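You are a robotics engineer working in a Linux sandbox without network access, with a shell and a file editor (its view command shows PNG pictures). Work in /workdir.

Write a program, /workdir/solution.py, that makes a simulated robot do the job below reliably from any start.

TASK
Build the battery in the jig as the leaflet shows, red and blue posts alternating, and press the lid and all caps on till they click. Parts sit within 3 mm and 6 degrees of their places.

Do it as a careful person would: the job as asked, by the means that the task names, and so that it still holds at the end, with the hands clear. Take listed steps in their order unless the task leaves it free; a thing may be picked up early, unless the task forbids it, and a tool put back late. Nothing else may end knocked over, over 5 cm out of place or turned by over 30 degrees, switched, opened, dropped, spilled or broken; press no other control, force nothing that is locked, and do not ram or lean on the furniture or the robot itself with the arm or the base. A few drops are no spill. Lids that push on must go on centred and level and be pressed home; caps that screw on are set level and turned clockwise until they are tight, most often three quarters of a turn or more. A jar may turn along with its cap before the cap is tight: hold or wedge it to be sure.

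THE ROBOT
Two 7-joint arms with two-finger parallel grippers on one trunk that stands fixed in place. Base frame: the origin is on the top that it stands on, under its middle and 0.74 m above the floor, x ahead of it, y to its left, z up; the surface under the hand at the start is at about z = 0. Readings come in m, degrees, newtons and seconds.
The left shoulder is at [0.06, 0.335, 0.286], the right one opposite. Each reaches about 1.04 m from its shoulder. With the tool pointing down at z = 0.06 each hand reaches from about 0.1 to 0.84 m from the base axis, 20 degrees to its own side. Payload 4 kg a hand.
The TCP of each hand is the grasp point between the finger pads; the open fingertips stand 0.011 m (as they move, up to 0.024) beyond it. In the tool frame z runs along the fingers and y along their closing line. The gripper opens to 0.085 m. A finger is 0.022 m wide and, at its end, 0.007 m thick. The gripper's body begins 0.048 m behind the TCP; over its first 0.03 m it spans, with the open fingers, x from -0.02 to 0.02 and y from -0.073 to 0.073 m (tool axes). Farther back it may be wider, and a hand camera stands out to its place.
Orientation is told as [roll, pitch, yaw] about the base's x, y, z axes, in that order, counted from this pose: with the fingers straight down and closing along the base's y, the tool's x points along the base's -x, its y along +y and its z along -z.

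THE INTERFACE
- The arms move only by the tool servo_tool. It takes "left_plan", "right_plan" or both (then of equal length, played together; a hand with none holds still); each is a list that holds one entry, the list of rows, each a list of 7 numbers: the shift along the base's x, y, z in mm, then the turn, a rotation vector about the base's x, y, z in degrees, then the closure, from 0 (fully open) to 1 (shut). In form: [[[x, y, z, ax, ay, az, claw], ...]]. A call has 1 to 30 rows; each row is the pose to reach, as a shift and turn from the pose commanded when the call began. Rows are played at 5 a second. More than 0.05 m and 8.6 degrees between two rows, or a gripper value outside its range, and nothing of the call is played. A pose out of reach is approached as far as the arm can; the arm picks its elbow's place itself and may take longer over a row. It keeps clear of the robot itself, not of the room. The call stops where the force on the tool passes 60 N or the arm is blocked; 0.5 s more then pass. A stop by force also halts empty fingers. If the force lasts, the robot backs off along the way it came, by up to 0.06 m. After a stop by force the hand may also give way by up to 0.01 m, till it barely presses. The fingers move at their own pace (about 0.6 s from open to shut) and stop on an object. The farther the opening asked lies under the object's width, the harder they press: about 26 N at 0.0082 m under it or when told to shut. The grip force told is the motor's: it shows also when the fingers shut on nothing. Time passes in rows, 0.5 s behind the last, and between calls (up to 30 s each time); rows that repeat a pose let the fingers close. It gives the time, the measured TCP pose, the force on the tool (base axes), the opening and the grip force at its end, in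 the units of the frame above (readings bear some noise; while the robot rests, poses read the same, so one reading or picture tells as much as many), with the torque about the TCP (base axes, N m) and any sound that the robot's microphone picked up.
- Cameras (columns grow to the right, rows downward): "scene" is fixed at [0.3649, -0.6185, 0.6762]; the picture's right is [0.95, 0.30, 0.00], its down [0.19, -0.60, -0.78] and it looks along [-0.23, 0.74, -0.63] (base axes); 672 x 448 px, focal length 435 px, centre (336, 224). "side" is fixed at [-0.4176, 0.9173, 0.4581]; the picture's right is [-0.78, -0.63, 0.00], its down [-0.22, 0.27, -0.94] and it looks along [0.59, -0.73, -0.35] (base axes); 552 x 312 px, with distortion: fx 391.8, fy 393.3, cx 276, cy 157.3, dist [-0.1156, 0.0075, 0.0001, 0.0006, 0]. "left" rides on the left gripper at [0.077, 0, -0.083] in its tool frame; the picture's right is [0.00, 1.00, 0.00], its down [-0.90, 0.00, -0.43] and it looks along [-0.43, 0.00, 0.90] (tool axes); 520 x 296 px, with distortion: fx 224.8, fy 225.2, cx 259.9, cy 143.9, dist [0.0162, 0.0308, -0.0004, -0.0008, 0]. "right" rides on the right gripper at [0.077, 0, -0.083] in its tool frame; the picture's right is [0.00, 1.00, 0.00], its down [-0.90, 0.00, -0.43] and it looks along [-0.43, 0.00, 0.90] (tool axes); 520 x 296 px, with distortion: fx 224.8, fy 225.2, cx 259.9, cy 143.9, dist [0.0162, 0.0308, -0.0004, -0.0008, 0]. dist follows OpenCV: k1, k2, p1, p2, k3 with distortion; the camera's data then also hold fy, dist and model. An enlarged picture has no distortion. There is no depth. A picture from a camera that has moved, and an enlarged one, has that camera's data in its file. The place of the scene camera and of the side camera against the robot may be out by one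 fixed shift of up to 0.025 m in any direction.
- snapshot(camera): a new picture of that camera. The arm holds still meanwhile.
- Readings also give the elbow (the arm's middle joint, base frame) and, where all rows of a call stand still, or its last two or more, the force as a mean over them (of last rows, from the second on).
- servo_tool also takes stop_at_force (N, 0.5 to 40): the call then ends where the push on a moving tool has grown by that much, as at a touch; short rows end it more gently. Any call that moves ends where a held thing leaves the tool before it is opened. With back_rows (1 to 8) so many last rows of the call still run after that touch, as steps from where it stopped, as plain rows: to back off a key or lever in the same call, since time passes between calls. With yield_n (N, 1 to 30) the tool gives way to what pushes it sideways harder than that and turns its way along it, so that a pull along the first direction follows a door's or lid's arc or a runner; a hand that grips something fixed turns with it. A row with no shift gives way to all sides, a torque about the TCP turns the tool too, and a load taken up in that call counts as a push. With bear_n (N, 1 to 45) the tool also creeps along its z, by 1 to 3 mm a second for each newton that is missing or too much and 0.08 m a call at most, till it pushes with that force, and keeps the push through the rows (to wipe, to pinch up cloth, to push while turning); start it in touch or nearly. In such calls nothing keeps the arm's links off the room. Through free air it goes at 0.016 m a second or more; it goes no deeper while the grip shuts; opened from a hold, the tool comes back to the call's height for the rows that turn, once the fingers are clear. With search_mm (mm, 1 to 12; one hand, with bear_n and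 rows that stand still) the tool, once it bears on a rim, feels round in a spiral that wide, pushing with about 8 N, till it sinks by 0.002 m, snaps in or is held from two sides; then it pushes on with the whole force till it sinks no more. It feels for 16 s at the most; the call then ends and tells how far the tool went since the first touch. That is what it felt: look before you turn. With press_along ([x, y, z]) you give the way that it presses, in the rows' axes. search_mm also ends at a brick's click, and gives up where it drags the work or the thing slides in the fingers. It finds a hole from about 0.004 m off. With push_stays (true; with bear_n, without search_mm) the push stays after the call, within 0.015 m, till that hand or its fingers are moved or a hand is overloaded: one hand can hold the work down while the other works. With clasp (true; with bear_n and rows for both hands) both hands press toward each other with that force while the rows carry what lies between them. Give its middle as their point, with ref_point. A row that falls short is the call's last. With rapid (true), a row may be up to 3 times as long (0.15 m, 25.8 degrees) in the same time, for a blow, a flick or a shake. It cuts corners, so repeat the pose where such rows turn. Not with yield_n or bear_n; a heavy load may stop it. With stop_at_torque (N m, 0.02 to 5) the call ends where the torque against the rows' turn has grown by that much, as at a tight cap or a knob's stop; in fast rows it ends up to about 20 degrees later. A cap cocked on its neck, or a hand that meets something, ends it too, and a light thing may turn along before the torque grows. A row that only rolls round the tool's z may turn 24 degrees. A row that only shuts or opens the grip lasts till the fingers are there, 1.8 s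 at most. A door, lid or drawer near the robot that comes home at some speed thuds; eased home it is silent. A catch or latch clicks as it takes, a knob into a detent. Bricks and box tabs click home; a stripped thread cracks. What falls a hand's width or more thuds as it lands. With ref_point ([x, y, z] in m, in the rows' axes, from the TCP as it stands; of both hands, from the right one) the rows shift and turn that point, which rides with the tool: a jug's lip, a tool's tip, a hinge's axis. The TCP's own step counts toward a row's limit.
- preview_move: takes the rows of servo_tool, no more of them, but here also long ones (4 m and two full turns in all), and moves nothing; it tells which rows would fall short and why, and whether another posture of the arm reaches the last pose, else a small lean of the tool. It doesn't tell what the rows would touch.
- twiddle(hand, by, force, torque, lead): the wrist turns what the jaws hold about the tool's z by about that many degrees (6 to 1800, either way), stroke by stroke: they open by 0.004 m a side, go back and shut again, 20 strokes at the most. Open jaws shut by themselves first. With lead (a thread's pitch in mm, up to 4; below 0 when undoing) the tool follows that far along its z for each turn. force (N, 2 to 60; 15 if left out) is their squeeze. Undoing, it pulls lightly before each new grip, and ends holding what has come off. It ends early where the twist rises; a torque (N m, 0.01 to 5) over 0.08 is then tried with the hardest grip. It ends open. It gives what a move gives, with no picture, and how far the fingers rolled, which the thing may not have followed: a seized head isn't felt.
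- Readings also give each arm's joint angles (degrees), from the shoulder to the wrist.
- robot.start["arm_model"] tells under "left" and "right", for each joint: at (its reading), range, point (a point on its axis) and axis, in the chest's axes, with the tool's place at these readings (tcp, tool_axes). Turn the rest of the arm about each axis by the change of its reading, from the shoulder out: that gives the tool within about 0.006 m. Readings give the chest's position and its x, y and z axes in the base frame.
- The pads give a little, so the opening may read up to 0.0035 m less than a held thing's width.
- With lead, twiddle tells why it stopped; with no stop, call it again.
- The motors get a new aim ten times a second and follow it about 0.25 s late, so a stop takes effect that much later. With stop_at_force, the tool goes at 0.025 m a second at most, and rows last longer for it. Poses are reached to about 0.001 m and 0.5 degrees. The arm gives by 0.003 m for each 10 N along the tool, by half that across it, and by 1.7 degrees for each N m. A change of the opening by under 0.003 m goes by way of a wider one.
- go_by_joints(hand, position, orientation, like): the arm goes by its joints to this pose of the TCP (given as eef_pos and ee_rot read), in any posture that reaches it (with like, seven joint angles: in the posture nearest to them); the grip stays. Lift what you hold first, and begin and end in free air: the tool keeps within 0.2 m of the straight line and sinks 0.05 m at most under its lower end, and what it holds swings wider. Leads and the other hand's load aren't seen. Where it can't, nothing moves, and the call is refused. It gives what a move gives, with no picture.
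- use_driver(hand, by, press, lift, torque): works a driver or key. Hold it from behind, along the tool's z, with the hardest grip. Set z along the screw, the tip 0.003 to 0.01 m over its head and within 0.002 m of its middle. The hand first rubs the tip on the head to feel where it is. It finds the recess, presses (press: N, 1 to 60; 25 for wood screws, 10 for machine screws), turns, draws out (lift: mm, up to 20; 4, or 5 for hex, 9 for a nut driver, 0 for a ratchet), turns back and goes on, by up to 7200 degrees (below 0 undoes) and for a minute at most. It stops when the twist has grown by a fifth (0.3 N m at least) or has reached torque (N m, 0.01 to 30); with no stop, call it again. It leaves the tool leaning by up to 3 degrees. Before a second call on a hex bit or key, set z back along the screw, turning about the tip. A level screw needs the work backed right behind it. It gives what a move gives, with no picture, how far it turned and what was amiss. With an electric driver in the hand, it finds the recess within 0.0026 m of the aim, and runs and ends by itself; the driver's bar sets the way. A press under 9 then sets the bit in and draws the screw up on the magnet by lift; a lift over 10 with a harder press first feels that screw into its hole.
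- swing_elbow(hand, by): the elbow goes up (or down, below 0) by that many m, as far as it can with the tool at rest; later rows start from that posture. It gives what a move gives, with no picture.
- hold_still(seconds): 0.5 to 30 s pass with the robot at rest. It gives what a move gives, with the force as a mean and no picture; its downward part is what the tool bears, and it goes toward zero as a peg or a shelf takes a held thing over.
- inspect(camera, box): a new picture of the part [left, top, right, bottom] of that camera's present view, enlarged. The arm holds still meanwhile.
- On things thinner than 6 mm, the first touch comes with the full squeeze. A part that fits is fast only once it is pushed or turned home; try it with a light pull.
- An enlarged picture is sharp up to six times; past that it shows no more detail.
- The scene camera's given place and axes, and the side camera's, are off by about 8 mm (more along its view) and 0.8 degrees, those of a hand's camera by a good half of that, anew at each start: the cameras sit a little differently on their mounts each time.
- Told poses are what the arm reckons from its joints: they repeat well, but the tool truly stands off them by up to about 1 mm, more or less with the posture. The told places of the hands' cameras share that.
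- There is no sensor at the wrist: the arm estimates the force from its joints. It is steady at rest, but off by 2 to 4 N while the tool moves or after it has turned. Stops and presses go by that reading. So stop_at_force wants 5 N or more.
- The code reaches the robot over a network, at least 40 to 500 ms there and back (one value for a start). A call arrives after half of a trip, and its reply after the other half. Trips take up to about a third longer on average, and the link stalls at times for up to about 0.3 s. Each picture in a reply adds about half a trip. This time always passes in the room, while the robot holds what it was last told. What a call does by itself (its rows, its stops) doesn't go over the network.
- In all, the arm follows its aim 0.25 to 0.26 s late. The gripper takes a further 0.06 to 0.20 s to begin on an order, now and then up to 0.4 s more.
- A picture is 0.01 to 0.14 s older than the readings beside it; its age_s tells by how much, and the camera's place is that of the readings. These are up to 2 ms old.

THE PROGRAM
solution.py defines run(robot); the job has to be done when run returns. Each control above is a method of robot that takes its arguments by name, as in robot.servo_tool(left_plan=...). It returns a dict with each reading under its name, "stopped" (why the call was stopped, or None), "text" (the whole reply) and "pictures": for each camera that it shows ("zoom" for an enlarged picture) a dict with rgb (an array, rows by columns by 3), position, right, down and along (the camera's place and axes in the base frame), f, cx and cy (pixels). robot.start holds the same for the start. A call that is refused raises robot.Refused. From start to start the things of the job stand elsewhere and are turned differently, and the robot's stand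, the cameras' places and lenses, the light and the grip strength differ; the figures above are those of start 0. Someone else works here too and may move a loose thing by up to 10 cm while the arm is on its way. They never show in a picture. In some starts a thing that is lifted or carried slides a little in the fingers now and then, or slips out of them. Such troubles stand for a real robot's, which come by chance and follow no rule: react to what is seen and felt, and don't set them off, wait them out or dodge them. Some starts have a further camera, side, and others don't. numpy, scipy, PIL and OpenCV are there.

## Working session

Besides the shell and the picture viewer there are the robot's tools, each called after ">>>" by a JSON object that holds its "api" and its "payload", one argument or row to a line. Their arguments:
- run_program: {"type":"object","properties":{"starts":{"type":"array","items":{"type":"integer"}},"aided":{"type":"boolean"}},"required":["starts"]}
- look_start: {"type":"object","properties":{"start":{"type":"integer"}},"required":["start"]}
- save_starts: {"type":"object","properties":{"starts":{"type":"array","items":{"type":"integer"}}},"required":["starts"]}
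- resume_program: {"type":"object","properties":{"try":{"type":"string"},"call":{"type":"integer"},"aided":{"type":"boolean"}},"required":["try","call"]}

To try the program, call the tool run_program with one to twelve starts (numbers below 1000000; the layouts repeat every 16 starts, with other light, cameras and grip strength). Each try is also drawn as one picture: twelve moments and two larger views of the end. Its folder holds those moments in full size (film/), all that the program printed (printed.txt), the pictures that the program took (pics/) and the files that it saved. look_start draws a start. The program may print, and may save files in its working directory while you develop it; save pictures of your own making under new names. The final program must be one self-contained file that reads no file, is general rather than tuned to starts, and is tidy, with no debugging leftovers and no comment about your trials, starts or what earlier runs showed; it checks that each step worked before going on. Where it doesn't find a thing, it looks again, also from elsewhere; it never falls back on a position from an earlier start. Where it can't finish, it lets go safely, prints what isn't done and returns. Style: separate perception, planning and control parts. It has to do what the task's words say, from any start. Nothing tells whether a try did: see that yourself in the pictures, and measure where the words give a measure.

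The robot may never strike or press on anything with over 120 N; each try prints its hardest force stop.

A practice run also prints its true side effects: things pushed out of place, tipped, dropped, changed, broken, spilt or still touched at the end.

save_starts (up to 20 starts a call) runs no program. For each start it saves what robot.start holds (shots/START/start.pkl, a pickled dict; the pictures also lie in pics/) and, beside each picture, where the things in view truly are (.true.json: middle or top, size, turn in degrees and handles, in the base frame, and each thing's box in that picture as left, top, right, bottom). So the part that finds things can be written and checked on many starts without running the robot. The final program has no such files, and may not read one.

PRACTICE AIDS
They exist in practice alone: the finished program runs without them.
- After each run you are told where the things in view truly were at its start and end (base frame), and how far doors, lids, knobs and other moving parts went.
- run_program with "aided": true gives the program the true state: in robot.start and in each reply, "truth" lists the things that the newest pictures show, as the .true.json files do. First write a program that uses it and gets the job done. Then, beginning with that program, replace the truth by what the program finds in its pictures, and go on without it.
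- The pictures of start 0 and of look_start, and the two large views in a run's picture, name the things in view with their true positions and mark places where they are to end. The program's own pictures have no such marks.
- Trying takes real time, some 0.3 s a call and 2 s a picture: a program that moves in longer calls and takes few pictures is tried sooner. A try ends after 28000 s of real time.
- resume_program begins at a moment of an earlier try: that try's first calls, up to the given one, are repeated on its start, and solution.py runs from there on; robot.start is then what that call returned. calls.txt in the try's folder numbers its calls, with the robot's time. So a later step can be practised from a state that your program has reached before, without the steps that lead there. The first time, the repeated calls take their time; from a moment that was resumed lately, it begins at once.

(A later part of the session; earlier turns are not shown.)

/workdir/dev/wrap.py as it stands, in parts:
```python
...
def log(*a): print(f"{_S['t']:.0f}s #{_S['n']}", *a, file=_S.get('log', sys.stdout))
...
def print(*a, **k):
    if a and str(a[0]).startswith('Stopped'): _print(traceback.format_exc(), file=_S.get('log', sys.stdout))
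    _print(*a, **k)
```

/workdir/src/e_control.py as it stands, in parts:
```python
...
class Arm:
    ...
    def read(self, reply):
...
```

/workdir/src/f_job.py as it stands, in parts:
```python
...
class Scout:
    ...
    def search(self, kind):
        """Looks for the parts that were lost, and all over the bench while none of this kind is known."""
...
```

```bash
cd /workdir; cat runs/040_start143/printed.txt | head -60; wc -l runs/040_start143/log.txt; grep -n "lid\b" runs/040_start143/log.txt | cut -c1-220 | head -60
```

```text
cell link 2-3: a cell link is not where it was
cell link 2-3: a cell link has gone
cell link 4-5: the fingers met something on their way to the part
vent cap of cell 5: a vent cap has been slid out of a corner
vent cap of cell 5: a vent cap has slipped out of the fingers
vent cap of cell 5: a vent cap is not where it was
vent cap of cell 5: the part came down on something
vent cap of cell 5: the part came down on something
vent cap of cell 5: the part came down on something
vent cap of cell 5: the part came down on something
vent cap of cell 5: the part came down on something
vent cap of cell 5: the part came down on something
vent cap of cell 5: the part came down on something
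vent cap of cell 5: the part came down on something
Stopped: the vent cap of cell 5 does not go in.
Not done: vent cap of cell 5, vent cap of cell 6, red terminal cap, blue terminal cap.
875 runs/040_start143/log.txt
41:73s #47 find_marked lid [0.96] cpu 2.4
42:73s #47 add lid [239.9 -515.8 0.0 yaw -168.0 tilt 0.0] 
448:1000s #432 advance lid
449:1000s #432 take right lid [238.9 -516.3 0.0 yaw -168.0 tilt 0.0] w 28 lean 15 in tool [-8.5  6.  54.6]
454:1018s #438   refit  lid sup 0.95 [238.7 -515.2 -0.5 yaw -168.1 tilt 0.1] moved [-0.3  1.1 -0.5] [0.1 0.1 0.1] 
456:1026s #441 advance lid
459:1038s #444   refit held lid sup 0.98 [198.5 -198.5 109.6 yaw -0.4 tilt 0.2] moved [-0.2  1.1 -0.8] [0.1 0.3 0.2] 
465:1052s #451   refit  lid sup 0.82 [199.4 -199.3 73.6 yaw 0.0 tilt 0.1] moved [-0.1  0.6  0.6] [ 0.   0.  -0.2] 
466:1052s #451 advance lid
467:1052s #451 fill DONE lid clicks 1 cpu 3.2
477:1074s #459   refit  lid sup 0.96 [199.6 -199.8 75.0 yaw 0.3 tilt 0.0] moved [ 0.2 -0.5  1.3] [ 0.1 -0.  -0.3] 
495:1108s #473   refit  lid sup 0.95 [199.4 -199.6 75.1 yaw 0.2 tilt 0.0] moved [-0.  -0.3  1.5] [ 0.   0.  -0.2] 
512:1142s #487   refit  lid sup 0.89 [199.6 -199.2 74.9 yaw 0.2 tilt 0.0] moved [0.2 0.1 1.3] [ 0.1  0.  -0.2] 
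529:1173s #501   refit  lid sup 0.86 [199.6 -199.1 74.7 yaw 0.2 tilt 0.0] moved [0.2 0.2 1.1] [ 0.   0.  -0.2] 
555:1218s #518 __init__ TROUBLE a vent cap has been slid out of a corner 
599:1357s #566   refit  lid sup 0.92 [198.2 -197.0 75.3 yaw 0.2 tilt 0.0] moved [-1.2  2.3  1.7] [ 0.2  0.  -0.1] 
671:1592s #664   refit  lid sup 0.92 [197.9 -196.8 75.2 yaw 0.2 tilt 0.0] moved [-1.6  2.5  1.6] [ 0.1  0.  -0. ] 
756:1828s #779   refit  lid sup 0.55 NONE moved [0. 0. 0.] [0. 0. 0.] 
764:1848s #785   refit  lid sup 0.58 NONE moved [0. 0. 0.] [ 0. -0. -0.] 
769:1852s #788   refit  lid sup 0.51 NONE moved [0. 0. 0.] [-0.  0.  0.] 
791:1894s #806   refit  lid sup 0.47 NONE moved [0. 0. 0.] [-0. -0.  0.] 
801:1938s #815   refit  lid sup 0.54 NONE moved [0. 0. 0.] [-0. -0.  0.] 
810:1969s #822   refit  lid sup 0.60 [197.7 -200.8 74.2 yaw -0.3 tilt 0.0] moved [-1.8 -1.5  0.5] [-0.   0.   0.3] 
832:2012s #840   refit  lid sup 0.68 [198.4 -201.1 73.8 yaw 0.0 tilt 0.0] moved [-1.1 -1.9  0.1] [-0. -0.  0.] 
840:2043s #847   refit  lid sup 0.67 [197.9 -198.7 73.9 yaw -0.1 tilt 0.0] moved [-1.6  0.6  0.3] [-0.   0.   0.1] 
849:2060s #853   refit  lid sup 0.62 [197.1 -199.1 73.9 yaw -0.9 tilt 0.0] moved [-2.3  0.2  0.3] [-0.1 -0.   0.9] 
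```

```bash
cd /workdir; sed -n '448,470p;535,800p' runs/040_start143/log.txt | cut -c1-200 | grep -v "study\|find_spots\|new_leads\|find_marked" | head -230
```

```text
1000s #432 advance lid
1000s #432 take right lid [238.9 -516.3 0.0 yaw -168.0 tilt 0.0] w 28 lean 15 in tool [-8.5  6.  54.6]
1007s #434   swing_elbow left [37.8, 24.0, 34.2, 81.4, -13.2, 79.1, -145.3]
1013s #436   swing_elbow left [-36.7, 22.0, 36.3, 74.6, -12.6, 87.3, -138.3]
1013s #436 go left [290.1 728.5 349.5 yaw -150.2 tilt 179.7] q [ -37   22   36   75  -13   87 -138] 
1018s #437 go right [236.8 -536.3 102.7 yaw 101.9 tilt 165.0] q [-65  26 -11 123  -2  46 157] 
1018s #438   refit  lid sup 0.95 [238.7 -515.2 -0.5 yaw -168.1 tilt 0.1] moved [-0.3  1.1 -0.5] [0.1 0.1 0.1] 
1024s #440 set_fingers 0.0 -> 28.1 F [-1.0, 1.6, 1.3] 
1026s #441 advance lid
1026s #441 put right seat [199.6 -199.9 79.3 yaw -0.1 tilt 0.0] lean 15
1038s #443 go right [205.1 -194.2 166.1 yaw -90.2 tilt 165.1] q [  32    9  -26  131   14   55 -158] cpu 2.2
1038s #444   refit held lid sup 0.98 [198.5 -198.5 109.6 yaw -0.4 tilt 0.2] moved [-0.2  1.1 -0.8] [0.1 0.3 0.2] 
1038s #445   refit  case sup 0.00 NONE moved [0. 0. 0.] [-0. -0. -0.] 
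1044s #447   reply [0.2059, -0.1951, 0.1344] F [0.9, -1.9, -0.1] w 0.0281 stopped in row 9 (right hand): the force on the tool changed by as much as was asked; the commanded pose now lies on the row's
1044s #447 lower off [-0.   0.6 -1.4] 
1049s #448   reply [0.2063, -0.1949, 0.1296] F [-1.6, 1.3, 1.3] w 0.0281 heard: snap | stopped in row 19 (right hand): the force on the tool changed by as much as was asked; the commanded pose now lie
1051s #449 set_fingers 37.1 -> 37.0 F [0.0, 1.1, 0.3] 
1052s #451   refit  lid sup 0.82 [199.4 -199.3 73.6 yaw 0.0 tilt 0.1] moved [-0.1  0.6  0.6] [ 0.   0.  -0.2] 
1052s #451 advance lid
1052s #451 fill DONE lid clicks 1 cpu 3.2
1052s #451 advance vent cap of cell 1
1052s #451 take right vent cap [352.8 -526.0 11.0 yaw 142.3 tilt 0.0] w 18 lean 15 in tool [-9.2  0.  25.1]
1060s #452 go right [361.2 -519.4 85.3 yaw -142.8 tilt 164.8] q [ -18   31    4  115   16   43 -134] 
1182s #506 fill DONE vent cap of cell 4 clicks 5 cpu 1.9
1182s #506 advance vent cap of cell 5
1182s #506 take right vent cap [80.0 -584.6 17.8 yaw -85.9 tilt 13.4] w 18 lean 25 in tool [-9.2  0.  25.1]
1188s #507 go right [90.0 -606.6 88.8 yaw 158.0 tilt 155.5] q [ -58   34   23  116   -2   54 -123] 
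1188s #508   refit  vent cap sup 0.98 [80.0 -584.3 17.8 yaw -85.9 tilt 13.3] moved [-0.   0.2 -0.1] [1.6 2.1 0.4] 
1188s #508 advance vent cap of cell 5
1188s #508 take right vent cap [80.0 -584.3 17.8 yaw -74.3 tilt 13.3] w 18 lean 26 in tool [-9.2  0.  25.1]
1190s #509 go right [94.2 -606.4 89.0 yaw 154.2 tilt 153.9] q [ -55   35   24  115   -2   55 -128] 
1190s #510   refit  vent cap sup 1.00 [80.4 -584.2 17.7 yaw -74.3 tilt 13.4] moved [ 0.4  0.1 -0. ] [-1.9 -2.3 -0.5] 
1190s #510 advance vent cap of cell 5
1190s #510 take right vent cap [80.4 -584.2 17.7 yaw -87.3 tilt 13.4] w 18 lean 25 in tool [-9.2  0.  25.1]
1193s #511 go right [90.8 -605.7 89.6 yaw 156.7 tilt 155.1] q [ -58   34   23  116   -3   55 -124] 
1193s #512   refit  vent cap sup 0.96 [79.6 -584.5 17.7 yaw -87.3 tilt 13.3] moved [-0.8 -0.3 -0.1] [1.8 2.4 0.5] 
1193s #512 advance vent cap of cell 5
1193s #512 take right vent cap [79.6 -584.5 17.7 yaw -74.0 tilt 13.3] w 18 lean 26 in tool [-9.2 -0.  25.1]
1196s #513 go right [93.5 -605.9 89.0 yaw 154.4 tilt 154.2] q [ -55   35   24  116   -2   55 -128] 
1196s #514   refit  vent cap sup 1.00 [80.0 -584.2 17.7 yaw -74.1 tilt 13.4] moved [ 0.4  0.3 -0. ] [-1.9 -2.3 -0.5] 
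1196s #514 advance vent cap of cell 5
1208s #515 go right [79.8 -584.2 105.0 yaw 135.1 tilt 179.9] q [ -65   15   25  138  -13   29 -124] 
1212s #516   reply [0.0797, -0.5831, 0.0538] F [-1.0, 0.2, 2.5] w 0.0 stopped in row 14 (right hand): the force on the tool changed by as much as was asked; the commanded pose now lies on the row's li
1218s #518 __init__ TROUBLE a vent cap has been slid out of a corner 
1218s #518 advance vent cap of cell 5
1222s #520   swing_elbow right [-72.3, 22.1, 4.4, 95.5, 8.0, 85.6, -159.5]
1222s #520 go right [92.7 -648.1 249.2 yaw 126.0 tilt 155.0] q [ -72   22    4   96    8   86 -160] 
1226s #522 go right [238.4 -818.6 250.4 yaw -159.7 tilt 155.0] q [ -62   36  -12   73   31   82 -115] 
1229s #524 go right [104.0 -747.5 249.8 yaw -174.0 tilt 179.7] q [-95  19 -15  95   5  66 -95] 
1232s #526 go right [103.9 -747.5 160.2 yaw -174.0 tilt 179.9] q [-94  26 -14 104   8  51 -97] 
1235s #528 go right [-97.7 -718.2 160.2 yaw 158.0 tilt 179.9] q [-116   25   -5  104    2   51  -92] 
1239s #530 go right [16.2 -647.5 159.6 yaw 111.8 tilt 179.7] q [ -93   14    6  122   -2   44 -148] 
1239s #531 find_small yellow [  38. -591.    8.] views [527, 529, 531] vent cap [37.7 -591.0 10.3 yaw 137.7 tilt 176.5] 0.83 cpu 2.1
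1239s #531 add vent cap [37.7 -591.0 11.0 yaw 137.7 tilt 180.0] 
1239s #531 take left vent cap [144.9 -416.7 13.5 yaw -89.6 tilt 149.8] w 18 lean 36 in tool [-4.1  0.  21. ]
1251s #532 go right [289.9 -728.3 350.5 yaw 149.9 tilt 179.7] q [ -67   21  -10   73    3   86 -153] 
1268s #536   swing_elbow left [63.0, 63.4, -10.8, 56.8, -31.4, 51.5, 62.9]
1268s #536 go left [174.4 -391.2 72.3 yaw -106.7 tilt 143.9] q [ 63  63 -11  57 -31  52  63] cpu 0.9
1268s #537   refit  vent cap sup 0.80 [143.9 -416.8 13.6 yaw -89.6 tilt 149.8] moved [-1.  -0.1  0.1] [ 1.2 -1.3  2.2] 
1274s #539 set_fingers 0.0 -> 18.2 F [-1.4, 0.1, 0.6] 
1277s #540 advance vent cap of cell 5
1277s #540 put left bench [300.0 -0.6 13.0 yaw 0.0 tilt 90.0] lean 30
1283s #541 go left [300.0 -15.4 63.1 yaw -90.0 tilt 150.1] q [73 52 15 83  2 73 28] cpu 0.9
1283s #542   refit held vent cap sup 0.83 [298.6 -4.8 48.9 yaw 10.1 tilt 84.2] moved [-1.3 -3.6  2. ] [-0.  -5.9 -0.3] 
1290s #544   reply [0.3016, -0.0098, 0.0268] F [1.7, -2.1, -0.8] w 0.0182 stopped in row 10 (left hand): the force on the tool changed by as much as was asked; the commanded pose now lies on the row's
1290s #544 lower off [ 0.2 -0.1 -1.4] 
1291s #545 set_fingers 27.2 -> 27.7 F [2.3, -1.8, -1.1] 
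1293s #547   refit  vent cap sup 0.92 [304.7 -3.4 12.0 yaw 89.5 tilt 89.9] moved [ 4.7 -2.8  0.4] [ 0.2 -0.1  0.5] 
1293s #547 advance vent cap of cell 5
1293s #547 take right vent cap [304.7 -3.4 12.0 yaw 89.5 tilt 90.0] w 18 lean 15 in tool [-12.3   0.   21.9]
1302s #549   swing_elbow left [-37.4, 22.0, 35.4, 74.3, -12.3, 87.6, 32.1]
1302s #549 go left [290.1 728.1 349.7 yaw 39.2 tilt 179.8] q [-37  22  35  74 -12  88  32] 
1310s #551   swing_elbow right [-36.7, 17.7, -41.1, 80.4, 11.3, 86.2, -53.2]
1318s #553   swing_elbow right [55.9, 42.0, -7.5, 93.5, 14.1, 58.7, 18.8]
1318s #553 go right [305.1 27.2 78.1 yaw 89.6 tilt 165.2] q [56 42 -8 94 14 59 19] 
1318s #554   refit  vent cap sup 0.76 [305.6 4.9 11.9 yaw 90.3 tilt 89.9] moved [ 0.9  8.3 -0.1] [-0.2  0.1 -0.8] 
1318s #554 advance vent cap of cell 5
1318s #554 take right vent cap [305.6 4.9 11.9 yaw 90.3 tilt 90.0] w 18 lean 15 in tool [-12.3   0.   21.9]
1321s #555 go right [305.6 34.8 77.9 yaw 90.2 tilt 165.1] q [56 43 -8 92 14 60 19] 
1321s #556   refit  vent cap sup 0.83 [305.4 4.8 11.9 yaw 90.3 tilt 89.9] moved [-0.1 -0.1 -0.1] [-0.   0.1 -0. ] 
1327s #558 set_fingers 0.0 -> 17.5 F [1.7, 1.8, 1.1] 
1330s #559 advance vent cap of cell 5
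1330s #559 put right seat [205.4 -236.2 113.4 yaw 105.0 tilt 0.0] lean 75
1350s #562   swing_elbow right [-2.9, 29.0, 18.2, 124.1, -22.9, 76.3, -92.6]
1357s #564   swing_elbow right [-35.4, 49.6, 10.7, 132.5, -34.5, 78.2, -172.0]
1357s #564 go right [210.5 -253.7 165.7 yaw 105.6 tilt 105.0] q [ -35   50   11  132  -34   78 -172] cpu 9.1
1357s #565   refit held vent cap sup 0.92 [204.6 -233.9 146.6 yaw 104.9 tilt 0.7] moved [-1.   1.8 -1.3] [-0.   0.7 -0. ] 
1357s #566   refit  lid sup 0.92 [198.2 -197.0 75.3 yaw 0.2 tilt 0.0] moved [-1.2  2.3  1.7] [ 0.2  0.  -0.1] 
1362s #568   reply [0.2097, -0.2529, 0.1495] F [-0.5, -1.2, 1.1] w 0.0175 stopped in row 2 (right hand): the force on the tool changed by as much as was asked; the commanded pose now lies on the row's
1376s #569   reply [0.2043, -0.2535, 0.1431] F [-0.5, 0.2, -0.2] w 0.0 the right tool went since the first touch: [-0.0058, -0.001, -0.0063] | heard: pop | stopped in row 3 (right hand): the held thin
1378s #570 __init__ TROUBLE a vent cap has slipped out of the fingers 
1380s #571 advance vent cap of cell 5
1386s #573   swing_elbow right [-48.8, 20.3, 17.2, 74.2, -5.9, 86.1, -144.6]
1386s #573 go right [290.2 -728.3 349.9 yaw 150.1 tilt 179.8] q [ -49   20   17   74   -6   86 -145] 
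1398s #576   swing_elbow left [55.5, 32.2, -29.1, 58.4, 15.0, 93.0, 139.7]
1398s #576 go left [237.5 -157.8 350.1 yaw 140.2 tilt 179.6] q [ 56  32 -29  58  15  93 140] 
1404s #578 go left [114.9 -187.4 350.3 yaw -114.3 tilt 179.8] q [ 79  30 -10  59   5  91  27] 
1406s #580 go left [237.8 -157.6 349.7 yaw -100.0 tilt 154.9] q [ 53  15 -10  87 -15  59  43] 
1406s #581 find_small yellow [ 220. -136.   12.] views [] none 
1406s #581 find_small yellow [ 220. -170.   12.] views [] none 
1417s #583   swing_elbow left [46.2, 17.9, -30.9, 83.3, -10.6, 96.5, 127.0]
1417s #583 go left [95.2 -8.3 360.2 yaw 156.1 tilt 155.1] q [ 46  18 -31  83 -11  96 127] 
1420s #585 go left [230.9 36.0 360.2 yaw 179.6 tilt 154.9] q [ 30  17 -20  84 -13  97 131] 
1422s #587 go left [334.3 130.4 359.6 yaw -155.8 tilt 154.8] q [ 13  16 -10  84 -16  98 133] 
1425s #589 go left [392.7 260.0 360.4 yaw -131.7 tilt 155.3] q [ -4  15   0  84 -17  99 135] 
1428s #591 go left [392.6 400.5 359.4 yaw -108.0 tilt 154.8] q [-19  15  12  85 -20 100 139] 
1431s #593 go left [335.2 529.5 360.3 yaw -84.3 tilt 155.0] q [-35  15  22  85 -21 101 142] 
1435s #596   swing_elbow left [-52.3, 16.3, 32.0, 84.9, -23.0, 101.8, 143.9]
1435s #596 go left [229.7 624.5 359.8 yaw -59.6 tilt 155.0] q [-52  16  32  85 -23 102 144] 
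1440s #599   swing_elbow left [-84.5, 15.3, 20.4, 84.7, -20.8, 100.4, 141.2]
1440s #599 go left [95.6 668.3 360.2 yaw -36.3 tilt 155.2] q [-84  15  20  85 -21 100 141] 
1444s #602   swing_elbow left [-101.0, 15.8, 31.1, 85.1, -22.9, 101.4, 144.0]
1444s #602 go left [-45.1 653.1 360.7 yaw -12.1 tilt 155.1] q [-101   16   31   85  -23  101  144] 
1454s #606   swing_elbow right [74.5, 18.5, -35.1, 83.4, 24.7, 102.1, -145.5]
1454s #606 go right [95.1 7.3 360.1 yaw -36.2 tilt 155.1] q [  74   18  -35   83   25  102 -146] 
1457s #608 go right [230.3 -35.5 360.0 yaw -59.7 tilt 155.2] q [  58   17  -24   83   22  101 -142] 
1460s #610 go right [335.0 -130.1 359.5 yaw -84.1 tilt 154.9] q [  42   16  -13   84   20  100 -139] 
1463s #612 go right [392.4 -259.3 360.7 yaw -108.0 tilt 154.8] q [  26   15   -2   84   18   99 -136] 
1466s #614 go right [392.4 -399.8 359.6 yaw -132.0 tilt 155.0] q [  10   15    9   84   16   98 -133] 
1469s #616 go right [335.4 -530.1 360.1 yaw -155.8 tilt 155.1] q [  -6   16   20   84   14   97 -130] 
1472s #618 go right [229.7 -624.5 359.4 yaw 179.8 tilt 154.8] q [ -23   16   29   85   12   97 -128] 
1476s #621   swing_elbow right [-39.1, 16.9, 40.3, 85.4, 9.6, 95.9, -124.6]
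1476s #621 go right [95.8 -667.3 360.3 yaw 156.1 tilt 155.1] q [ -39   17   40   85   10   96 -125] 
1480s #624   swing_elbow right [-68.4, 16.2, 32.9, 85.0, 11.2, 96.5, -126.7]
1480s #624 go right [-44.8 -653.0 360.4 yaw 132.1 tilt 155.1] q [ -68   16   33   85   11   96 -127] 
1494s #626 go right [369.7 -407.3 159.7 yaw -164.2 tilt 179.8] q [ -18   14   -5  122    2   44 -152] 
1498s #628 go right [298.1 -115.8 160.2 yaw -108.2 tilt 179.8] q [  20   16  -27  121   10   45 -161] 
1504s #631   swing_elbow right [30.5, 26.0, -15.9, 103.9, 8.9, 51.4, -98.2]
1504s #631 go right [372.3 -48.8 159.9 yaw -47.8 tilt 179.9] q [ 30  26 -16 104   9  51 -98] 
1504s #632 find_small yellow [ 272. -191.   12.] views [627, 629, 632] none 
1507s #633 go right [342.5 -179.5 160.2 yaw -61.9 tilt 179.5] q [ 18  14 -12 122   3  44 -93] 
1514s #636   swing_elbow right [43.9, 14.5, -14.4, 121.7, 5.4, 44.2, -35.8]
1514s #636 go right [239.1 -64.6 159.8 yaw 26.0 tilt 179.8] q [ 44  14 -14 122   5  44 -36] 
1519s #638 go right [379.7 -330.1 160.3 yaw -90.2 tilt 179.9] q [ 17  14  21 123  -7  45 -82] 
1519s #639 find_small yellow [ 273. -258.   12.] views [634, 637, 639] none 
1519s #639 take right vent cap [37.7 -591.0 11.0 yaw 137.7 tilt 180.0] w 18 lean 65 in tool [-3.9  0.  18.8]
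1542s #642   swing_elbow right [-121.7, 69.9, -10.2, 76.1, -8.5, 96.5, 164.1]
1542s #642 go right [-3.2 -635.7 43.6 yaw 47.5 tilt 115.4] q [-122   70  -10   76   -8   96  164] 
1542s #643   refit  vent cap sup 0.99 [37.8 -590.5 11.2 yaw 137.7 tilt 179.9] moved [0.1 0.5 0.2] [ 0.  -0.1  0. ] 
1548s #645 set_fingers 0.0 -> 17.5 F [-1.2, -2.2, 0.5] 
1550s #646 advance vent cap of cell 5
1550s #646 put right bench [100.0 -720.6 13.0 yaw 90.0 tilt 90.0] lean 25
1556s #647 go right [111.5 -719.9 61.7 yaw 0.1 tilt 155.0] q [-59  39   9 110  25  44  46] 
1556s #648   refit held vent cap sup 0.89 [99.2 -719.7 46.4 yaw 89.9 tilt 89.5] moved [-0.7  0.5  0.2] [ 0.1 -0.4  0.1] 
1562s #650   reply [0.1129, -0.7212, 0.0267] F [0.8, -0.7, 0.0] w 0.0175 stopped in row 9 (right hand): the force on the tool changed by as much as was asked; the commanded pose now lies on the row's 
1562s #650 lower off [ 0.7 -0.4 -1.8] 
1564s #651 set_fingers 26.5 -> 26.7 F [0.6, -0.5, -0.7] 
1565s #653   refit  vent cap sup 0.93 [100.8 -721.0 9.1 yaw -179.7 tilt 89.9] moved [ 0.8 -0.4  0.1] [-0.1 -0.1 -0.3] 
1565s #653 advance vent cap of cell 5
1565s #653 take right vent cap [100.8 -721.0 9.0 yaw -179.7 tilt 90.0] w 18 lean 15 in tool [-12.3   0.   21.9]
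1576s #656   swing_elbow right [-81.6, 34.5, 26.1, 115.3, -42.3, 45.6, -42.1]
1576s #656 go right [70.6 -720.8 74.9 yaw -179.6 tilt 165.2] q [-82  34  26 115 -42  46 -42] 
1576s #657   refit  vent cap sup 0.96 [100.6 -720.9 8.9 yaw -179.9 tilt 89.9] moved [-0.2  0.1 -0.1] [0.1 0.1 0.3] 
1582s #659 set_fingers 0.0 -> 17.5 F [0.1, 0.3, -0.9] 
1584s #660 advance vent cap of cell 5
1584s #660 put right seat [205.4 -236.2 113.4 yaw 105.0 tilt 0.0] lean 75
1592s #662   swing_elbow right [-37.2, 49.3, 7.8, 132.3, -33.7, 76.9, -174.3]
1592s #662 go right [209.6 -253.8 165.3 yaw 104.9 tilt 105.2] q [ -37   49    8  132  -34   77 -174] 
1592s #663   refit held vent cap sup 0.92 [204.0 -236.6 148.2 yaw 104.9 tilt 0.7] moved [-1.3 -0.2  0.4] [ 0.1 -0.4  0.2] 
1592s #664   refit  lid sup 0.92 [197.9 -196.8 75.2 yaw 0.2 tilt 0.0] moved [-1.6  2.5  1.6] [ 0.1  0.  -0. ] 
1598s #666   reply [0.2103, -0.2508, 0.1451] F [0.5, -0.1, 1.4] w 0.0175 stopped in row 3 (right hand): the force on the tool changed by as much as was asked; the commanded pose now lies on the row's 
1602s #667   reply [0.2103, -0.2534, 0.1363] F [1.3, 1.0, 2.4] w 0.0175 the right tool went since the first touch: [0.0005, -0.0025, -0.0086] | heard: snap | stopped in row 3 (right hand): it sank and
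1602s #667 lower off [ 0.6 -2.3  4.4] 
1605s #668   reply [0.2103, -0.2534, 0.136] F [-0.4, 0.6, -0.7] w 0.0175 stopped in row 11 (right hand): the force on the tool changed by as much as was asked; the commanded pose now lies on the row's
1607s #669 set_fingers 26.5 -> 26.7 F [-0.2, -0.6, -1.3] 
1608s #671   refit  vent cap sup 0.82 [204.4 -238.3 121.0 yaw 105.2 tilt 0.1] moved [ 0.4 -4.6 -0. ] [ 0.  -0.   0.1] 
1608s #671 advance vent cap of cell 5
1608s #671 press vent cap [205.9 -240.7 119.5 yaw 105.0 tilt 0.0] 16 N
1617s #673   swing_elbow right [-52.2, 20.3, 11.9, 73.7, -4.1, 86.5, -146.2]
1617s #673 go right [290.4 -727.7 350.2 yaw 150.1 tilt 179.9] q [ -52   20   12   74   -4   86 -146] 
1629s #676   swing_elbow left [66.2, 44.2, -19.9, 61.7, 13.9, 76.1, 125.9]
1629s #676 go left [206.2 -240.1 206.2 yaw 150.0 tilt 179.8] q [ 66  44 -20  62  14  76 126] 
1633s #677   reply [0.2059, -0.2407, 0.1529] F [-1.3, -0.3, 2.0] w 0.0 stopped in row 17 (left hand): the force on the tool changed by as much as was asked; the commanded pose now lies on the row's li
1638s #678   reply [0.206, -0.2407, 0.1529] F [-0.6, 1.1, 1.2] w 0.0 stopped in row 18 (left hand): the force on the tool changed by as much as was asked; the commanded pose now lies on the row's line
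1639s #680   refit  vent cap sup 0.60 NONE moved [0. 0. 0.] [0. 0. 0.] 
1639s #680 __init__ TROUBLE a vent cap is not where it was 
1639s #680 advance vent cap of cell 5
1642s #681 go left [237.8 -157.6 350.0 yaw 139.9 tilt 179.5] q [ 56  32 -26  59  13  92 141] 
1648s #683 go left [114.1 -187.3 349.4 yaw -113.9 tilt 179.8] q [81 30 -5 59  2 91 28] 
1651s #685 go left [350.9 -100.6 350.1 yaw -86.1 tilt 155.0] q [ 48  14   2  87 -18  60  46] 
1657s #687 go left [113.8 -187.3 250.6 yaw -113.8 tilt 155.3] q [ 67  20 -10 100 -17  43  48] 
1661s #690 go left [273.3 -252.1 249.3 yaw -100.2 tilt 154.7] q [ 60  31  -3  80 -18  49  47] 
1664s #692 go left [349.9 -100.7 250.5 yaw -86.0 tilt 155.1] q [ 45  19  -2 100 -22  43  53] 
1668s #694 go left [-12.2 -185.4 159.3 yaw -128.0 tilt 179.9] q [93 37 -8 84  5 60 26] 
1671s #696 go left [104.3 -87.1 160.0 yaw -173.9 tilt 179.7] q [ 70  26 -20 104  11  51  80] 
1671s #697 find_small yellow [ 204. -236.  127.] views [688, 691, 693] vent cap [204.4 -235.9 125.1 yaw 110.6 tilt 2.8] 0.89 cpu 2.1
1671s #697 add vent cap [204.4 -235.9 125.1 yaw 110.6 tilt 0.0] 
1671s #697 find_small yellow [ 136. -201.   12.] views [689, 695, 697] none 
1676s #698 go left [104.2 -88.0 160.1 yaw -173.8 tilt 179.8] q [ 70  26 -20 104  11  52  80] 
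1679s #700 go left [237.5 -158.4 250.3 yaw -160.3 tilt 179.8] q [ 61  32 -16  74   9  74  84] 
1683s #702 go left [294.5 -17.5 159.8 yaw 154.3 tilt 155.1] q [ 33  44 -29  82   7  80 145] 
1683s #703 find_small yellow [ 137. -134.   12.] views [699, 701, 703] none 
1687s #705   swing_elbow left [55.3, 26.5, -20.2, 103.7, 11.2, 51.9, 139.6]
1687s #705 go left [203.7 -65.2 160.4 yaw 139.8 tilt 179.9] q [ 55  26 -20 104  11  52 140] 
1692s #707 go left [114.5 -186.5 159.4 yaw -114.3 tilt 155.0] q [ 69  27  -7 108 -27  28  61] 
1696s #709 go left [-12.0 -185.1 159.9 yaw -127.8 tilt 179.9] q [98 36  1 84  0 60 30] 
1696s #710 find_small yellow [ 136. -236.   12.] views [706, 708, 710] none 
1701s #711 go left [94.6 -7.7 360.7 yaw 155.8 tilt 155.2] q [ 54  16 -20  84 -13  97 131] 
1704s #713 go left [230.3 36.3 359.4 yaw 180.0 tilt 154.8] q [ 38  16  -8  84 -16  98 134] 
1706s #715 go left [335.6 129.6 360.5 yaw -155.9 tilt 154.8] q [ 21  15   1  84 -18  99 136] 
1709s #717 go left [392.4 260.2 359.9 yaw -132.2 tilt 155.3] q [  6  15  13  85 -20 100 139] 
1712s #719 go left [392.2 400.5 360.0 yaw -107.7 tilt 154.8] q [ -9  16  26  85 -22 101 142] 
1716s #722   swing_elbow left [-26.6, 16.5, 34.2, 84.9, -23.4, 102.1, 145.0]
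1716s #722 go left [335.5 529.9 360.1 yaw -84.3 tilt 155.1] q [-27  16  34  85 -23 102 145] 
1721s #725   swing_elbow left [-56.0, 15.8, 27.1, 84.8, -22.3, 101.2, 142.7]
1721s #725 go left [229.5 625.1 360.1 yaw -59.7 tilt 154.9] q [-56  16  27  85 -22 101 143] 
1725s #728   swing_elbow left [-73.0, 16.8, 36.5, 84.9, -23.8, 102.5, 145.5]
1725s #728 go left [96.0 667.9 359.9 yaw -36.2 tilt 155.0] q [-73  17  36  85 -24 102 146] 
1730s #731   swing_elbow left [-104.4, 15.6, 26.3, 85.1, -22.1, 100.8, 142.5]
1730s #731 go left [-45.3 653.6 359.9 yaw -11.9 tilt 155.1] q [-104   16   26   85  -22  101  142] 
1740s #735   swing_elbow right [71.9, 19.1, -39.1, 83.4, 25.7, 102.6, -146.8]
1740s #735 go right [95.5 7.5 360.0 yaw -36.2 tilt 155.1] q [  72   19  -39   83   26  103 -147] 
1743s #737 go right [230.4 -34.7 360.0 yaw -59.7 tilt 155.3] q [  55   18  -28   83   23  101 -143] 
1746s #739 go right [334.6 -131.4 359.7 yaw -84.2 tilt 154.7] q [  39   16  -17   84   21  100 -140] 
1749s #741 go right [392.7 -258.0 360.5 yaw -107.9 tilt 154.9] q [  23   16   -6   84   18  100 -137] 
1752s #743 go right [392.1 -401.0 359.5 yaw -132.0 tilt 155.2] q [   7   15    6   84   16   98 -134] 
1754s #745 go right [335.4 -529.2 360.6 yaw -156.1 tilt 154.9] q [ -10   15   14   85   15   98 -132] 
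1757s #747 go right [230.3 -624.0 359.6 yaw 180.0 tilt 155.2] q [ -26   16   25   85   13   97 -129] 
1761s #750   swing_elbow right [-41.9, 16.9, 36.7, 84.8, 10.4, 96.5, -125.4]
1761s #750 go right [95.8 -668.2 360.3 yaw 156.2 tilt 154.7] q [ -42   17   37   85   10   96 -125] 
1766s #753   swing_elbow right [-74.2, 15.6, 24.8, 84.9, 12.8, 96.8, -129.1]
1766s #753 go right [-45.4 -653.4 359.9 yaw 132.0 tilt 155.1] q [ -74   16   25   85   13   97 -129] 
1766s #754 find_small yellow [ 158. -218.   12.] views [] none 
1780s #755 go right [370.1 -406.6 159.7 yaw -164.2 tilt 179.9] q [ -24   14  -11  122    4   44 -154] 
1786s #758   swing_elbow right [32.7, 14.4, -10.5, 121.4, 3.4, 44.7, -153.2]
1786s #758 go right [298.4 -116.3 160.2 yaw -107.9 tilt 179.7] q [  33   14  -10  121    3   45 -153] 
1789s #760 go right [372.1 -48.2 159.9 yaw -48.2 tilt 179.9] q [  26   27  -22  104   12   52 -102] 
1789s #761 find_small yellow [ 272. -192.   12.] views [756, 759, 761] none 
1792s #762 go right [371.9 -48.3 160.2 yaw -47.7 tilt 179.6] q [  27   26  -22  104   13   51 -102] 
1795s #764 go right [370.2 -253.8 159.6 yaw -76.0 tilt 179.6] q [  4  14 -12 122   4  44 -94] 
```

```bash
cd /workdir; grep -n -A26 "^def settled" src/c_perception.py; grep -n -A10 "^def without_spin" src/*.py; echo; for r in runs/03[5-9]_* runs/040_*; do grep -B2 "fill DONE lid" $r/log.txt | grep refit | awk -v r=$r '{print r, $6, $7,$8,$9,$10,$11,$12,$13}'; done | sort -k5 -n | awk '{printf "%s %s %s | ", substr($1,6), $2, $5} END {print ""}'; echo; grep -h "put .* seat" runs/03[5-9]_*/log.txt runs/040_*/log.txt | awk '{print $NF}' | sort -n | awk '{b=int(($1+7)/15)*15; c[b]++} END {for (k in c) print k, c[k]}' | sort -n
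```

```text
509:def settled(kind, pose):
510-    """The pose made truly level, and set on the bench, where it is nearly so."""
511-    if kind.round and abs(pose[2, 2]) < 0.99:
512-        pose = pose @ turn('z', np.degrees(np.arctan2(-pose[2, 1], -pose[2, 0])))
513-    ups = np.concatenate([(pose @ kind.spins)[:, :3, :3] @ rest[2, :3] for rest in kind.rests])
514-    up = ups[ups[:, 2].argmax()]
515-    if angle_between(up, UP) < np.degrees(1.8 * MM / min(kind.shape.radius, 0.06)):
516-        middle = frame(apply(pose, kind.shape.middle))
517-        pose = middle @ motion(np.r_[0, 0, 0, np.cross(up, UP)]) @ inverse(middle) @ pose
518-    lowest = kind.lowest(pose)
519-    return moved(pose, -lowest * UP) if lowest < 2.5 * MM else pose
src/a_geometry.py:116:def without_spin(pose, other):
src/a_geometry.py-117-    """The pose turned about its z to be nearest to the other one."""
src/a_geometry.py-118-    return frame(pose[:3, 3], pointing(pose[:3, 2], other[:3, 0]))
src/a_geometry.py-119-
src/a_geometry.py-120-
src/a_geometry.py-121-def between(a, b, shares):
src/a_geometry.py-122-    """Poses on the straight way from a to b."""
src/a_geometry.py-123-    shares = np.asarray(shares, float)[:, None]
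src/a_geometry.py-124-    whole = Rotation.from_matrix(b[:3, :3] @ a[:3, :3].T).as_rotvec()
src/a_geometry.py-125-    return frame(a[:3, 3] + shares * (b[:3, 3] - a[:3, 3]),
src/a_geometry.py-126-                 Rotation.from_rotvec(shares * whole).as_matrix() @ a[:3, :3])

040_start137 sup -38.3 | 040_start143 0.82 73.6 | 040_start145 0.97 75.1 | 039_start123 0.95 75.5 | 035_start93 0.96 75.7 | 040_start142 0.97 75.7 | 039_start133 0.97 75.8 | 038_start119 0.99 76.2 | 036_start106 0.97 76.3 | 036_start109 0.98 76.3 | 036_start110 0.97 76.3 | 036_start111 0.96 76.4 | 038_start112 0.98 76.4 | 035_start95 0.97 76.6 | 036_start104 0.97 76.6 | 038_start118 0.98 76.6 | 040_start138 0.98 76.6 | 040_start146 0.96 76.6 | 038_start113 0.97 76.7 | 036_start107 0.95 76.8 | 040_start139 0.98 76.8 | 040_start140 0.98 76.8 | 038_start122 0.97 76.9 | 039_start126 0.96 76.9 | 039_start131 0.98 76.9 | 035_start90 0.99 77.0 | 038_start108 0.98 77.0 | 039_start124 0.96 77.0 | 039_start127 0.97 77.0 | 035_start88 0.96 77.1 | 035_start98 0.97 77.1 | 036_start102 0.97 77.1 | 039_start130 0.96 77.1 | 040_start144 0.93 77.1 | 035_start97 0.98 77.2 | 036_start100 0.96 77.2 | 038_start121 0.98 77.2 | 039_start129 0.98 77.2 | 040_start135 0.98 77.2 | 040_start136 0.96 77.2 | 038_start114 0.95 77.3 | 038_start120 0.97 77.3 | 035_start89 0.99 77.4 | 038_start116 0.96 77.4 | 039_start132 0.95 77.4 | 040_start141 0.98 77.4 | 035_start96 0.95 77.5 | 036_start101 0.99 77.5 | 038_start115 0.99 77.5 | 038_start117 0.99 77.5 | 036_start105 0.98 77.6 | 040_start137 0.90 77.6 | 039_start125 0.99 77.8 | 039_start128 0.96 78.1 | 035_start99 1.00 78.3 | 

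0 598
15 419
30 148
45 44
60 2
75 47
```

```bash
cd /workdir; python3 - <<'E'
import glob,re
for r in sorted(glob.glob('runs/03[5-9]_*')+glob.glob('runs/040_*')):
    try: L=open(r+'/log.txt').read().split('\n')
    except: continue
    name=''
    for i,l in enumerate(L):
        if ' advance ' in l: name=l.split('advance')[1]
        m=re.search(r'put \w+ seat .* lean (\d+)',l)
        if m and int(m[1])>52:
            out=[]
            for l2 in L[i+1:]:
                if ' advance ' in l2: break
                if 'lower off' in l2: out.append(l2.split('lower')[1].strip())
                if 'first touch' in l2: out.append('SEARCH')
                if 'heard' in l2: out.append(re.search(r'heard: (\w+)',l2)[1])
                if 'TROUBLE' in l2: out.append(l2.split('TROUBLE')[1])
            print(r[5:],name,m[1],out)
E
```

```text
035_start95  vent cap of cell 6 75 ['snap', 'off [-0.1 -1.   2.5]']
035_start97  vent cap of cell 6 75 ['off [ 0.3 -0.5  4.4]', 'snap']
035_start98  vent cap of cell 5 75 ['off [-0.2  0.   3.1]', 'snap']
035_start98  vent cap of cell 6 75 ['off [-0.4 -0.7  3.8]', 'snap']
035_start99  vent cap of cell 6 75 ['snap', 'off [-0.1  0.1  1.4]']
036_start102  vent cap of cell 6 75 ['off [ 0.3 -0.   2.3]', 'snap', 'snap']
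036_start105  vent cap of cell 6 75 ['off [ 0.4 -0.8  4.1]', 'snap', 'snap']
036_start106  vent cap of cell 6 75 ['off [ 0.4 -0.3  4.4]', 'snap']
036_start109  vent cap of cell 5 75 ['off [ 0.3 -0.6  4. ]', 'snap']
036_start109  vent cap of cell 6 75 ['SEARCH', 'snap', 'off [ 0.5 -0.9  2.9]']
036_start110  vent cap of cell 6 75 ['SEARCH', 'snap', 'off [ 0.2 -0.9  2. ]']
036_start111  vent cap of cell 5 75 ['off [-0.3 -0.1  3.2]', 'snap']
036_start111  vent cap of cell 6 75 ['off [ 0.4 -0.3  2.8]', 'snap']
038_start113  vent cap of cell 6 75 ['snap', 'off [ 0.4 -1.1  3.4]']
038_start114  vent cap of cell 5 75 ['off [0.  0.  2.5]', 'snap']
038_start114  vent cap of cell 6 75 ['snap', 'off [-0.1 -0.2  2.5]']
038_start115  vent cap of cell 6 75 ['off [-0.1 -0.3  3.7]', 'snap']
038_start116  vent cap of cell 6 75 ['off [-0.  -0.8  3.2]', 'snap']
038_start117  vent cap of cell 5 75 ['snap', 'off [ 0.6 -0.9  2.3]']
038_start118  vent cap of cell 5 75 ['off [ 0.3 -0.5  4.4]', 'snap']
038_start118  vent cap of cell 6 75 ['off [-0.4 -0.5  4.3]', 'snap']
038_start119  vent cap of cell 5 75 ['off [ 0.2 -0.2  3.5]', 'snap']
038_start119  vent cap of cell 6 75 ['off [ 0.6 -0.2  3.9]', 'snap']
038_start122  vent cap of cell 6 75 ['SEARCH', 'snap', 'off [ 2.8 -3.   5.8]']
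039_start123  plate group in cell 6 75 []
039_start123  plate group in cell 6 55 ['off [ 0.1  0.2 -0.3]']
039_start123  vent cap of cell 6 75 ['snap', 'off [-0.2 -1.1  2.8]']
039_start125  vent cap of cell 6 75 ['off [ 0.3 -0.1  2.8]', 'snap']
039_start126  vent cap of cell 6 75 ['off [ 0.4 -0.4  3.5]', 'snap', 'snap']
039_start127  vent cap of cell 4 75 ['off [ 0.4 -0.5  3.6]', 'snap']
039_start127  vent cap of cell 5 75 ['SEARCH', 'snap', 'off [ 0.1 -1.2  2.8]']
039_start128  vent cap of cell 6 75 ['off [-0.2 -0.7  3.3]', 'snap']
039_start129  vent cap of cell 6 75 ['off [ 0.4 -0.7  3.8]', 'snap']
039_start130  vent cap of cell 5 75 ['off [-0.  -0.4  3.7]', 'snap']
039_start130  vent cap of cell 6 75 ['off [ 0.3 -0.3  3.6]', 'snap']
039_start131  vent cap of cell 6 75 ['off [ 0.7 -0.5  3.9]', 'snap']
039_start133  vent cap of cell 5 75 ['off [ 0.2 -1.1  5. ]', 'snap']
040_start135  vent cap of cell 6 75 ['off [ 0.3 -0.3  4.7]', 'snap']
040_start136  vent cap of cell 6 75 ['off [-0.3 -0.1  2.4]', 'snap']
040_start138  vent cap of cell 6 75 ['thud', ' a vent cap has slipped out of the fingers ']
040_start138  vent cap of cell 6 75 ['snap', 'off [ 0.3 -0.8  1.9]']
040_start140  vent cap of cell 6 75 ['off [ 0.1 -0.6  2.8]', 'snap']
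040_start142  vent cap of cell 6 75 ['off [ 0.7 -1.1  5.4]', 'snap']
040_start143  vent cap of cell 5 75 ['SEARCH', 'pop', ' a vent cap has slipped out of the fingers ']
040_start143  vent cap of cell 5 75 ['SEARCH', 'snap', 'off [ 0.6 -2.3  4.4]']
040_start145  vent cap of cell 6 75 ['SEARCH', 'snap', 'off [ 0.3 -1.5  3.7]']
040_start146  plate group in cell 4 60 []
040_start146  vent cap of cell 5 75 ['snap', 'off [-0.1 -0.9  2.4]']
040_start146  vent cap of cell 6 75 ['off [-0.4 -0.7  3.8]', 'snap']
```

```bash
cd /workdir; for s in 141 145; do echo == $s; awk '/advance lid/{p=1} /advance vent cap of cell 2/{p=0} p' runs/040_start$s/log.txt | cut -c1-190 | grep -v "swing_elbow\| go "; done
```

```text
== 141
655s #303 advance lid
655s #303 take right lid [392.1 -446.3 0.0 yaw 109.5 tilt 0.0] w 28 lean 0 in tool [ 0.   6.  53.2]
663s #306   refit  lid sup 0.14 NONE moved [0. 0. 0.] [ 0.  0. -0.] 
663s #306 __init__ TROUBLE a lid is not where it was 
663s #306 advance lid
675s #313 find_marked lid [0.97] cpu 1.0
675s #313 add lid [451.3 -519.4 0.0 yaw 109.0 tilt 0.0] 
675s #313 take right lid [451.3 -519.4 0.0 yaw 109.0 tilt 0.0] w 28 lean 0 in tool [ 0.   6.  53.2]
680s #315   refit  lid sup 0.95 [451.8 -519.7 -0.5 yaw 108.9 tilt 0.2] moved [ 0.5 -0.3 -0.5] [-0.   0.2  0.1] 
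686s #317 set_fingers 0.0 -> 28.1 F [0.3, 0.2, 1.6] 
688s #318 advance lid
688s #318 put right seat [199.1 -100.3 77.5 yaw 0.1 tilt 0.0] lean 0
713s #321   refit held lid sup 0.99 [200.0 -98.7 108.2 yaw 0.1 tilt 0.2] moved [ 0.9  1.1 -1.5] [ 0.  -0.   0.1] 
713s #322   refit  case sup 0.00 NONE moved [0. 0. 0.] [0. 0. 0.] 
718s #324   reply [0.2052, -0.1011, 0.1321] F [0.5, -2.3, 0.5] w 0.0281 stopped in row 9 (right hand): the force on the tool changed by as much as was asked; the commanded pose now lies on t
718s #324 lower off [0.8 0.7 0. ] 
722s #325   reply [0.205, -0.1008, 0.132] F [1.7, 1.1, 0.8] w 0.0281 stopped in row 16 (right hand): the force on the tool changed by as much as was asked; the commanded pose now lies on the
724s #326   reply [0.2044, -0.1024, 0.1304] F [1.9, 2.1, 0.5] w 0.0375 heard: snap
724s #326 set_fingers 37.1 -> 37.5 F [1.9, 2.1, 0.5] 
726s #328   refit  lid sup 0.98 [200.0 -99.4 77.4 yaw 0.1 tilt 0.1] moved [ 0.9  0.9 -0. ] [-0.1  0.  -0.1] 
726s #328 advance lid
726s #328 fill DONE lid clicks 1 cpu 20.0
726s #328 advance vent cap of cell 1
726s #328 take left vent cap [237.1 -361.4 11.0 yaw 74.5 tilt 0.0] w 18 lean 0 in tool [ 0.   0.  25.2]
743s #332   refit  vent cap sup 0.92 [237.2 -362.8 11.3 yaw 74.5 tilt 0.1] moved [ 0.1 -1.3  0.3] [0.1 0.1 0. ] 
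748s #334 set_fingers 0.0 -> 18.1 F [1.0, -0.6, 1.5] 
751s #335 advance vent cap of cell 1
751s #335 put left seat [205.9 -37.8 117.2 yaw 75.1 tilt 0.0] lean 0
755s #337   refit held vent cap sup 0.95 [206.3 -37.5 151.8 yaw 75.0 tilt 1.3] moved [0.6 0.2 1. ] [-0.   1.4  0. ] 
755s #338   refit  lid sup 0.98 [199.4 -101.7 77.9 yaw 0.2 tilt 0.0] moved [-0.6 -2.4  0.5] [-0.  -0.  -0.1] 
759s #340   reply [0.2053, -0.039, 0.1458] F [-0.9, 0.9, -0.4] w 0.0181 stopped in row 5 (left hand): the force on the tool changed by as much as was asked; the commanded pose now lies on th
759s #340 lower off [0.5 0.3 3.8] 
763s #341   reply [0.2052, -0.0386, 0.1445] F [1.3, 0.6, 0.3] w 0.0181 heard: snap | stopped in row 13 (left hand): the force on the tool changed by as much as was asked; the commanded pose 
764s #342 set_fingers 27.1 -> 27.3 F [0.6, 0.5, -1.0] 
766s #344   refit  vent cap sup 1.00 [205.7 -39.1 120.8 yaw 75.2 tilt 0.0] moved [0.5 1.1 0.2] [-0.  0.  0.] 
766s #344 advance vent cap of cell 1
766s #344 fill DONE vent cap of cell 1 clicks 2 cpu 4.0
== 145
858s #354 advance lid
858s #354 take left lid [269.6 -334.2 0.0 yaw 0.0 tilt 0.0] w 28 lean 0 in tool [-0.   6.  53.2]
875s #359   refit  lid sup 0.82 [270.0 -333.6 -0.2 yaw 0.0 tilt 0.2] moved [ 0.4  0.6 -0.2] [ 0.  -0.2 -0. ] 
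881s #361 set_fingers 0.0 -> 28.2 F [-1.2, 0.2, 0.8] 
883s #362 advance lid
883s #362 put left seat [199.2 0.9 77.8 yaw 0.1 tilt 0.0] lean 0
887s #364   refit held lid sup 0.94 [200.8 1.3 107.1 yaw 0.1 tilt 0.2] moved [ 1.6  0.5 -3. ] [ 0.1 -0.2  0. ] 
887s #365   refit  case sup 0.00 NONE moved [0. 0. 0.] [ 0.  0. -0.] 
893s #367   reply [0.2052, 0.0011, 0.1318] F [0.2, 0.4, -1.0] w 0.0282 stopped in row 10 (left hand): the force on the tool changed by as much as was asked; the commanded pose now lies on th
893s #367 lower off [ 1.2  0.2 -1.6] 
898s #368   reply [0.2055, 0.0008, 0.1306] F [3.3, 0.3, -0.1] w 0.0282 heard: snap | stopped in row 19 (left hand): the force on the tool changed by as much as was asked; the commanded pose 
899s #369 set_fingers 37.2 -> 37.8 F [0.4, -0.4, -0.7] 
901s #371   refit  lid sup 0.97 [200.1 1.1 75.1 yaw -0.1 tilt 0.0] moved [0.9 0.2 0.1] [-0.  -0.   0.2] 
901s #371 advance lid
901s #371 fill DONE lid clicks 1 cpu 1.9
901s #371 advance vent cap of cell 1
901s #371 take left vent cap [197.1 -254.0 11.0 yaw -178.5 tilt 0.0] w 18 lean 0 in tool [-0.   0.  25.2]
909s #373   refit  vent cap sup 1.00 [197.2 -253.9 11.0 yaw -178.5 tilt 0.0] moved [ 0.1  0.1 -0. ] [ 0. -0. -0.] 
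914s #375 set_fingers 0.0 -> 17.6 F [1.1, -1.2, 0.7] 
917s #376 advance vent cap of cell 1
917s #376 put left seat [206.2 62.6 114.9 yaw -165.1 tilt 0.0] lean 0
920s #378   refit held vent cap sup 0.92 [207.6 62.2 148.0 yaw -165.0 tilt 0.4] moved [ 1.4 -0.6 -0.9] [ 0.5 -0.1 -0. ] 
920s #379   refit  lid sup 0.93 [200.0 0.7 75.2 yaw -0.1 tilt 0.0] moved [-0.1 -0.4  0.1] [-0.   0.  -0.1] 
925s #381   reply [0.2055, 0.0617, 0.1441] F [0.2, -1.7, -1.5] w 0.0176 heard: snap | stopped in row 6 (left hand): the force on the tool changed by as much as was asked; the commanded pose 
925s #381 lower off [ 0.7 -1.1  2.6] 
927s #382 set_fingers 26.6 -> 26.2 F [-0.5, 1.5, 0.1] 
928s #384   refit  vent cap sup 1.00 [206.2 61.5 118.0 yaw -165.1 tilt 0.1] moved [ 0.2 -0.7  0.2] [-0.  0.  0.] 
928s #384 advance vent cap of cell 1
928s #384 fill DONE vent cap of cell 1 clicks 2 cpu 4.8
```

```bash
cd /workdir; ls runs/040_start141; ls runs/040_start141/film | head -20; cat dev/stats.py | head -40; grep -n "lid" runs/040_start141/log.txt | grep refit | cut -c1-150
```

```text
calls.txt
film
film.png
fits.pkl
log.txt
pics
printed.txt
rec.pkl
solution.py
states.pkl
00_0s.png
01_34s.png
02_59s.png
03_126s.png
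04_162s.png
05_252s.png
06_317s.png
07_443s.png
08_553s.png
09_763s.png
10_895s.png
11_1040s.png
import sys,re,glob,numpy as np
for run in sorted(glob.glob(f'/workdir/runs/{sys.argv[1]}_*')):
    L=open(run+'/log.txt').read()
    low=[(m[1],float(m[2])) for m in re.finditer(r'refit +((?:held )?[a-z ]+?) sup (\S+)',L) if float(m[2])<.7]
    print(run[-7:],'snaps',L.count('heard: snap'),'pop',L.count('pop'),'press',L.count(' press '),'bench',L.count(' bench '),'search',L.count('felt'),'low',low, re.findall(r'END cpu \d+',L))
315:663s #306   refit  lid sup 0.14 NONE moved [0. 0. 0.] [ 0.  0. -0.] 
326:680s #315   refit  lid sup 0.95 [451.8 -519.7 -0.5 yaw 108.9 tilt 0.2] moved [ 0.5 -0.3 -0.5] [-0.   0.2  0.1] 
331:713s #321   refit held lid sup 0.99 [200.0 -98.7 108.2 yaw 0.1 tilt 0.2] moved [ 0.9  1.1 -1.5] [ 0.  -0.   0.1] 
338:726s #328   refit  lid sup 0.98 [200.0 -99.4 77.4 yaw 0.1 tilt 0.1] moved [ 0.9  0.9 -0. ] [-0.1  0.  -0.1] 
351:755s #338   refit  lid sup 0.98 [199.4 -101.7 77.9 yaw 0.2 tilt 0.0] moved [-0.6 -2.4  0.5] [-0.  -0.  -0.1] 
370:795s #355   refit  lid sup 0.98 [199.3 -100.6 77.6 yaw 0.3 tilt 0.0] moved [-0.7 -1.3  0.2] [-0.   0.  -0.2] 
390:836s #373   refit  lid sup 0.97 [199.8 -100.0 77.2 yaw 0.2 tilt 0.0] moved [-0.2 -0.6 -0.2] [ 0.   0.  -0.1] 
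408:868s #388   refit  lid sup 0.91 [199.9 -99.4 77.3 yaw 0.2 tilt 0.0] moved [-0.1 -0.1 -0.1] [ 0.   0.  -0.1] 
427:906s #405   refit  lid sup 0.92 [199.5 -101.0 77.9 yaw 0.4 tilt 0.0] moved [-0.6 -1.6  0.5] [-0.1  0.  -0.2] 
448:951s #425   refit  lid sup 1.00 [200.2 -99.8 77.6 yaw -0.1 tilt 0.0] moved [ 0.2 -0.5  0.2] [-0.1  0.   0.1] 
468:994s #444   refit  lid sup 0.97 [199.7 -99.8 77.5 yaw 0.3 tilt 0.0] moved [-0.4 -0.5  0.1] [ 0.1  0.  -0.2] 
486:1027s #459   refit  lid sup 0.94 [199.4 -99.4 77.1 yaw 0.2 tilt 0.0] moved [-0.6 -0.1 -0.3] [ 0. -0. -0.] 
```

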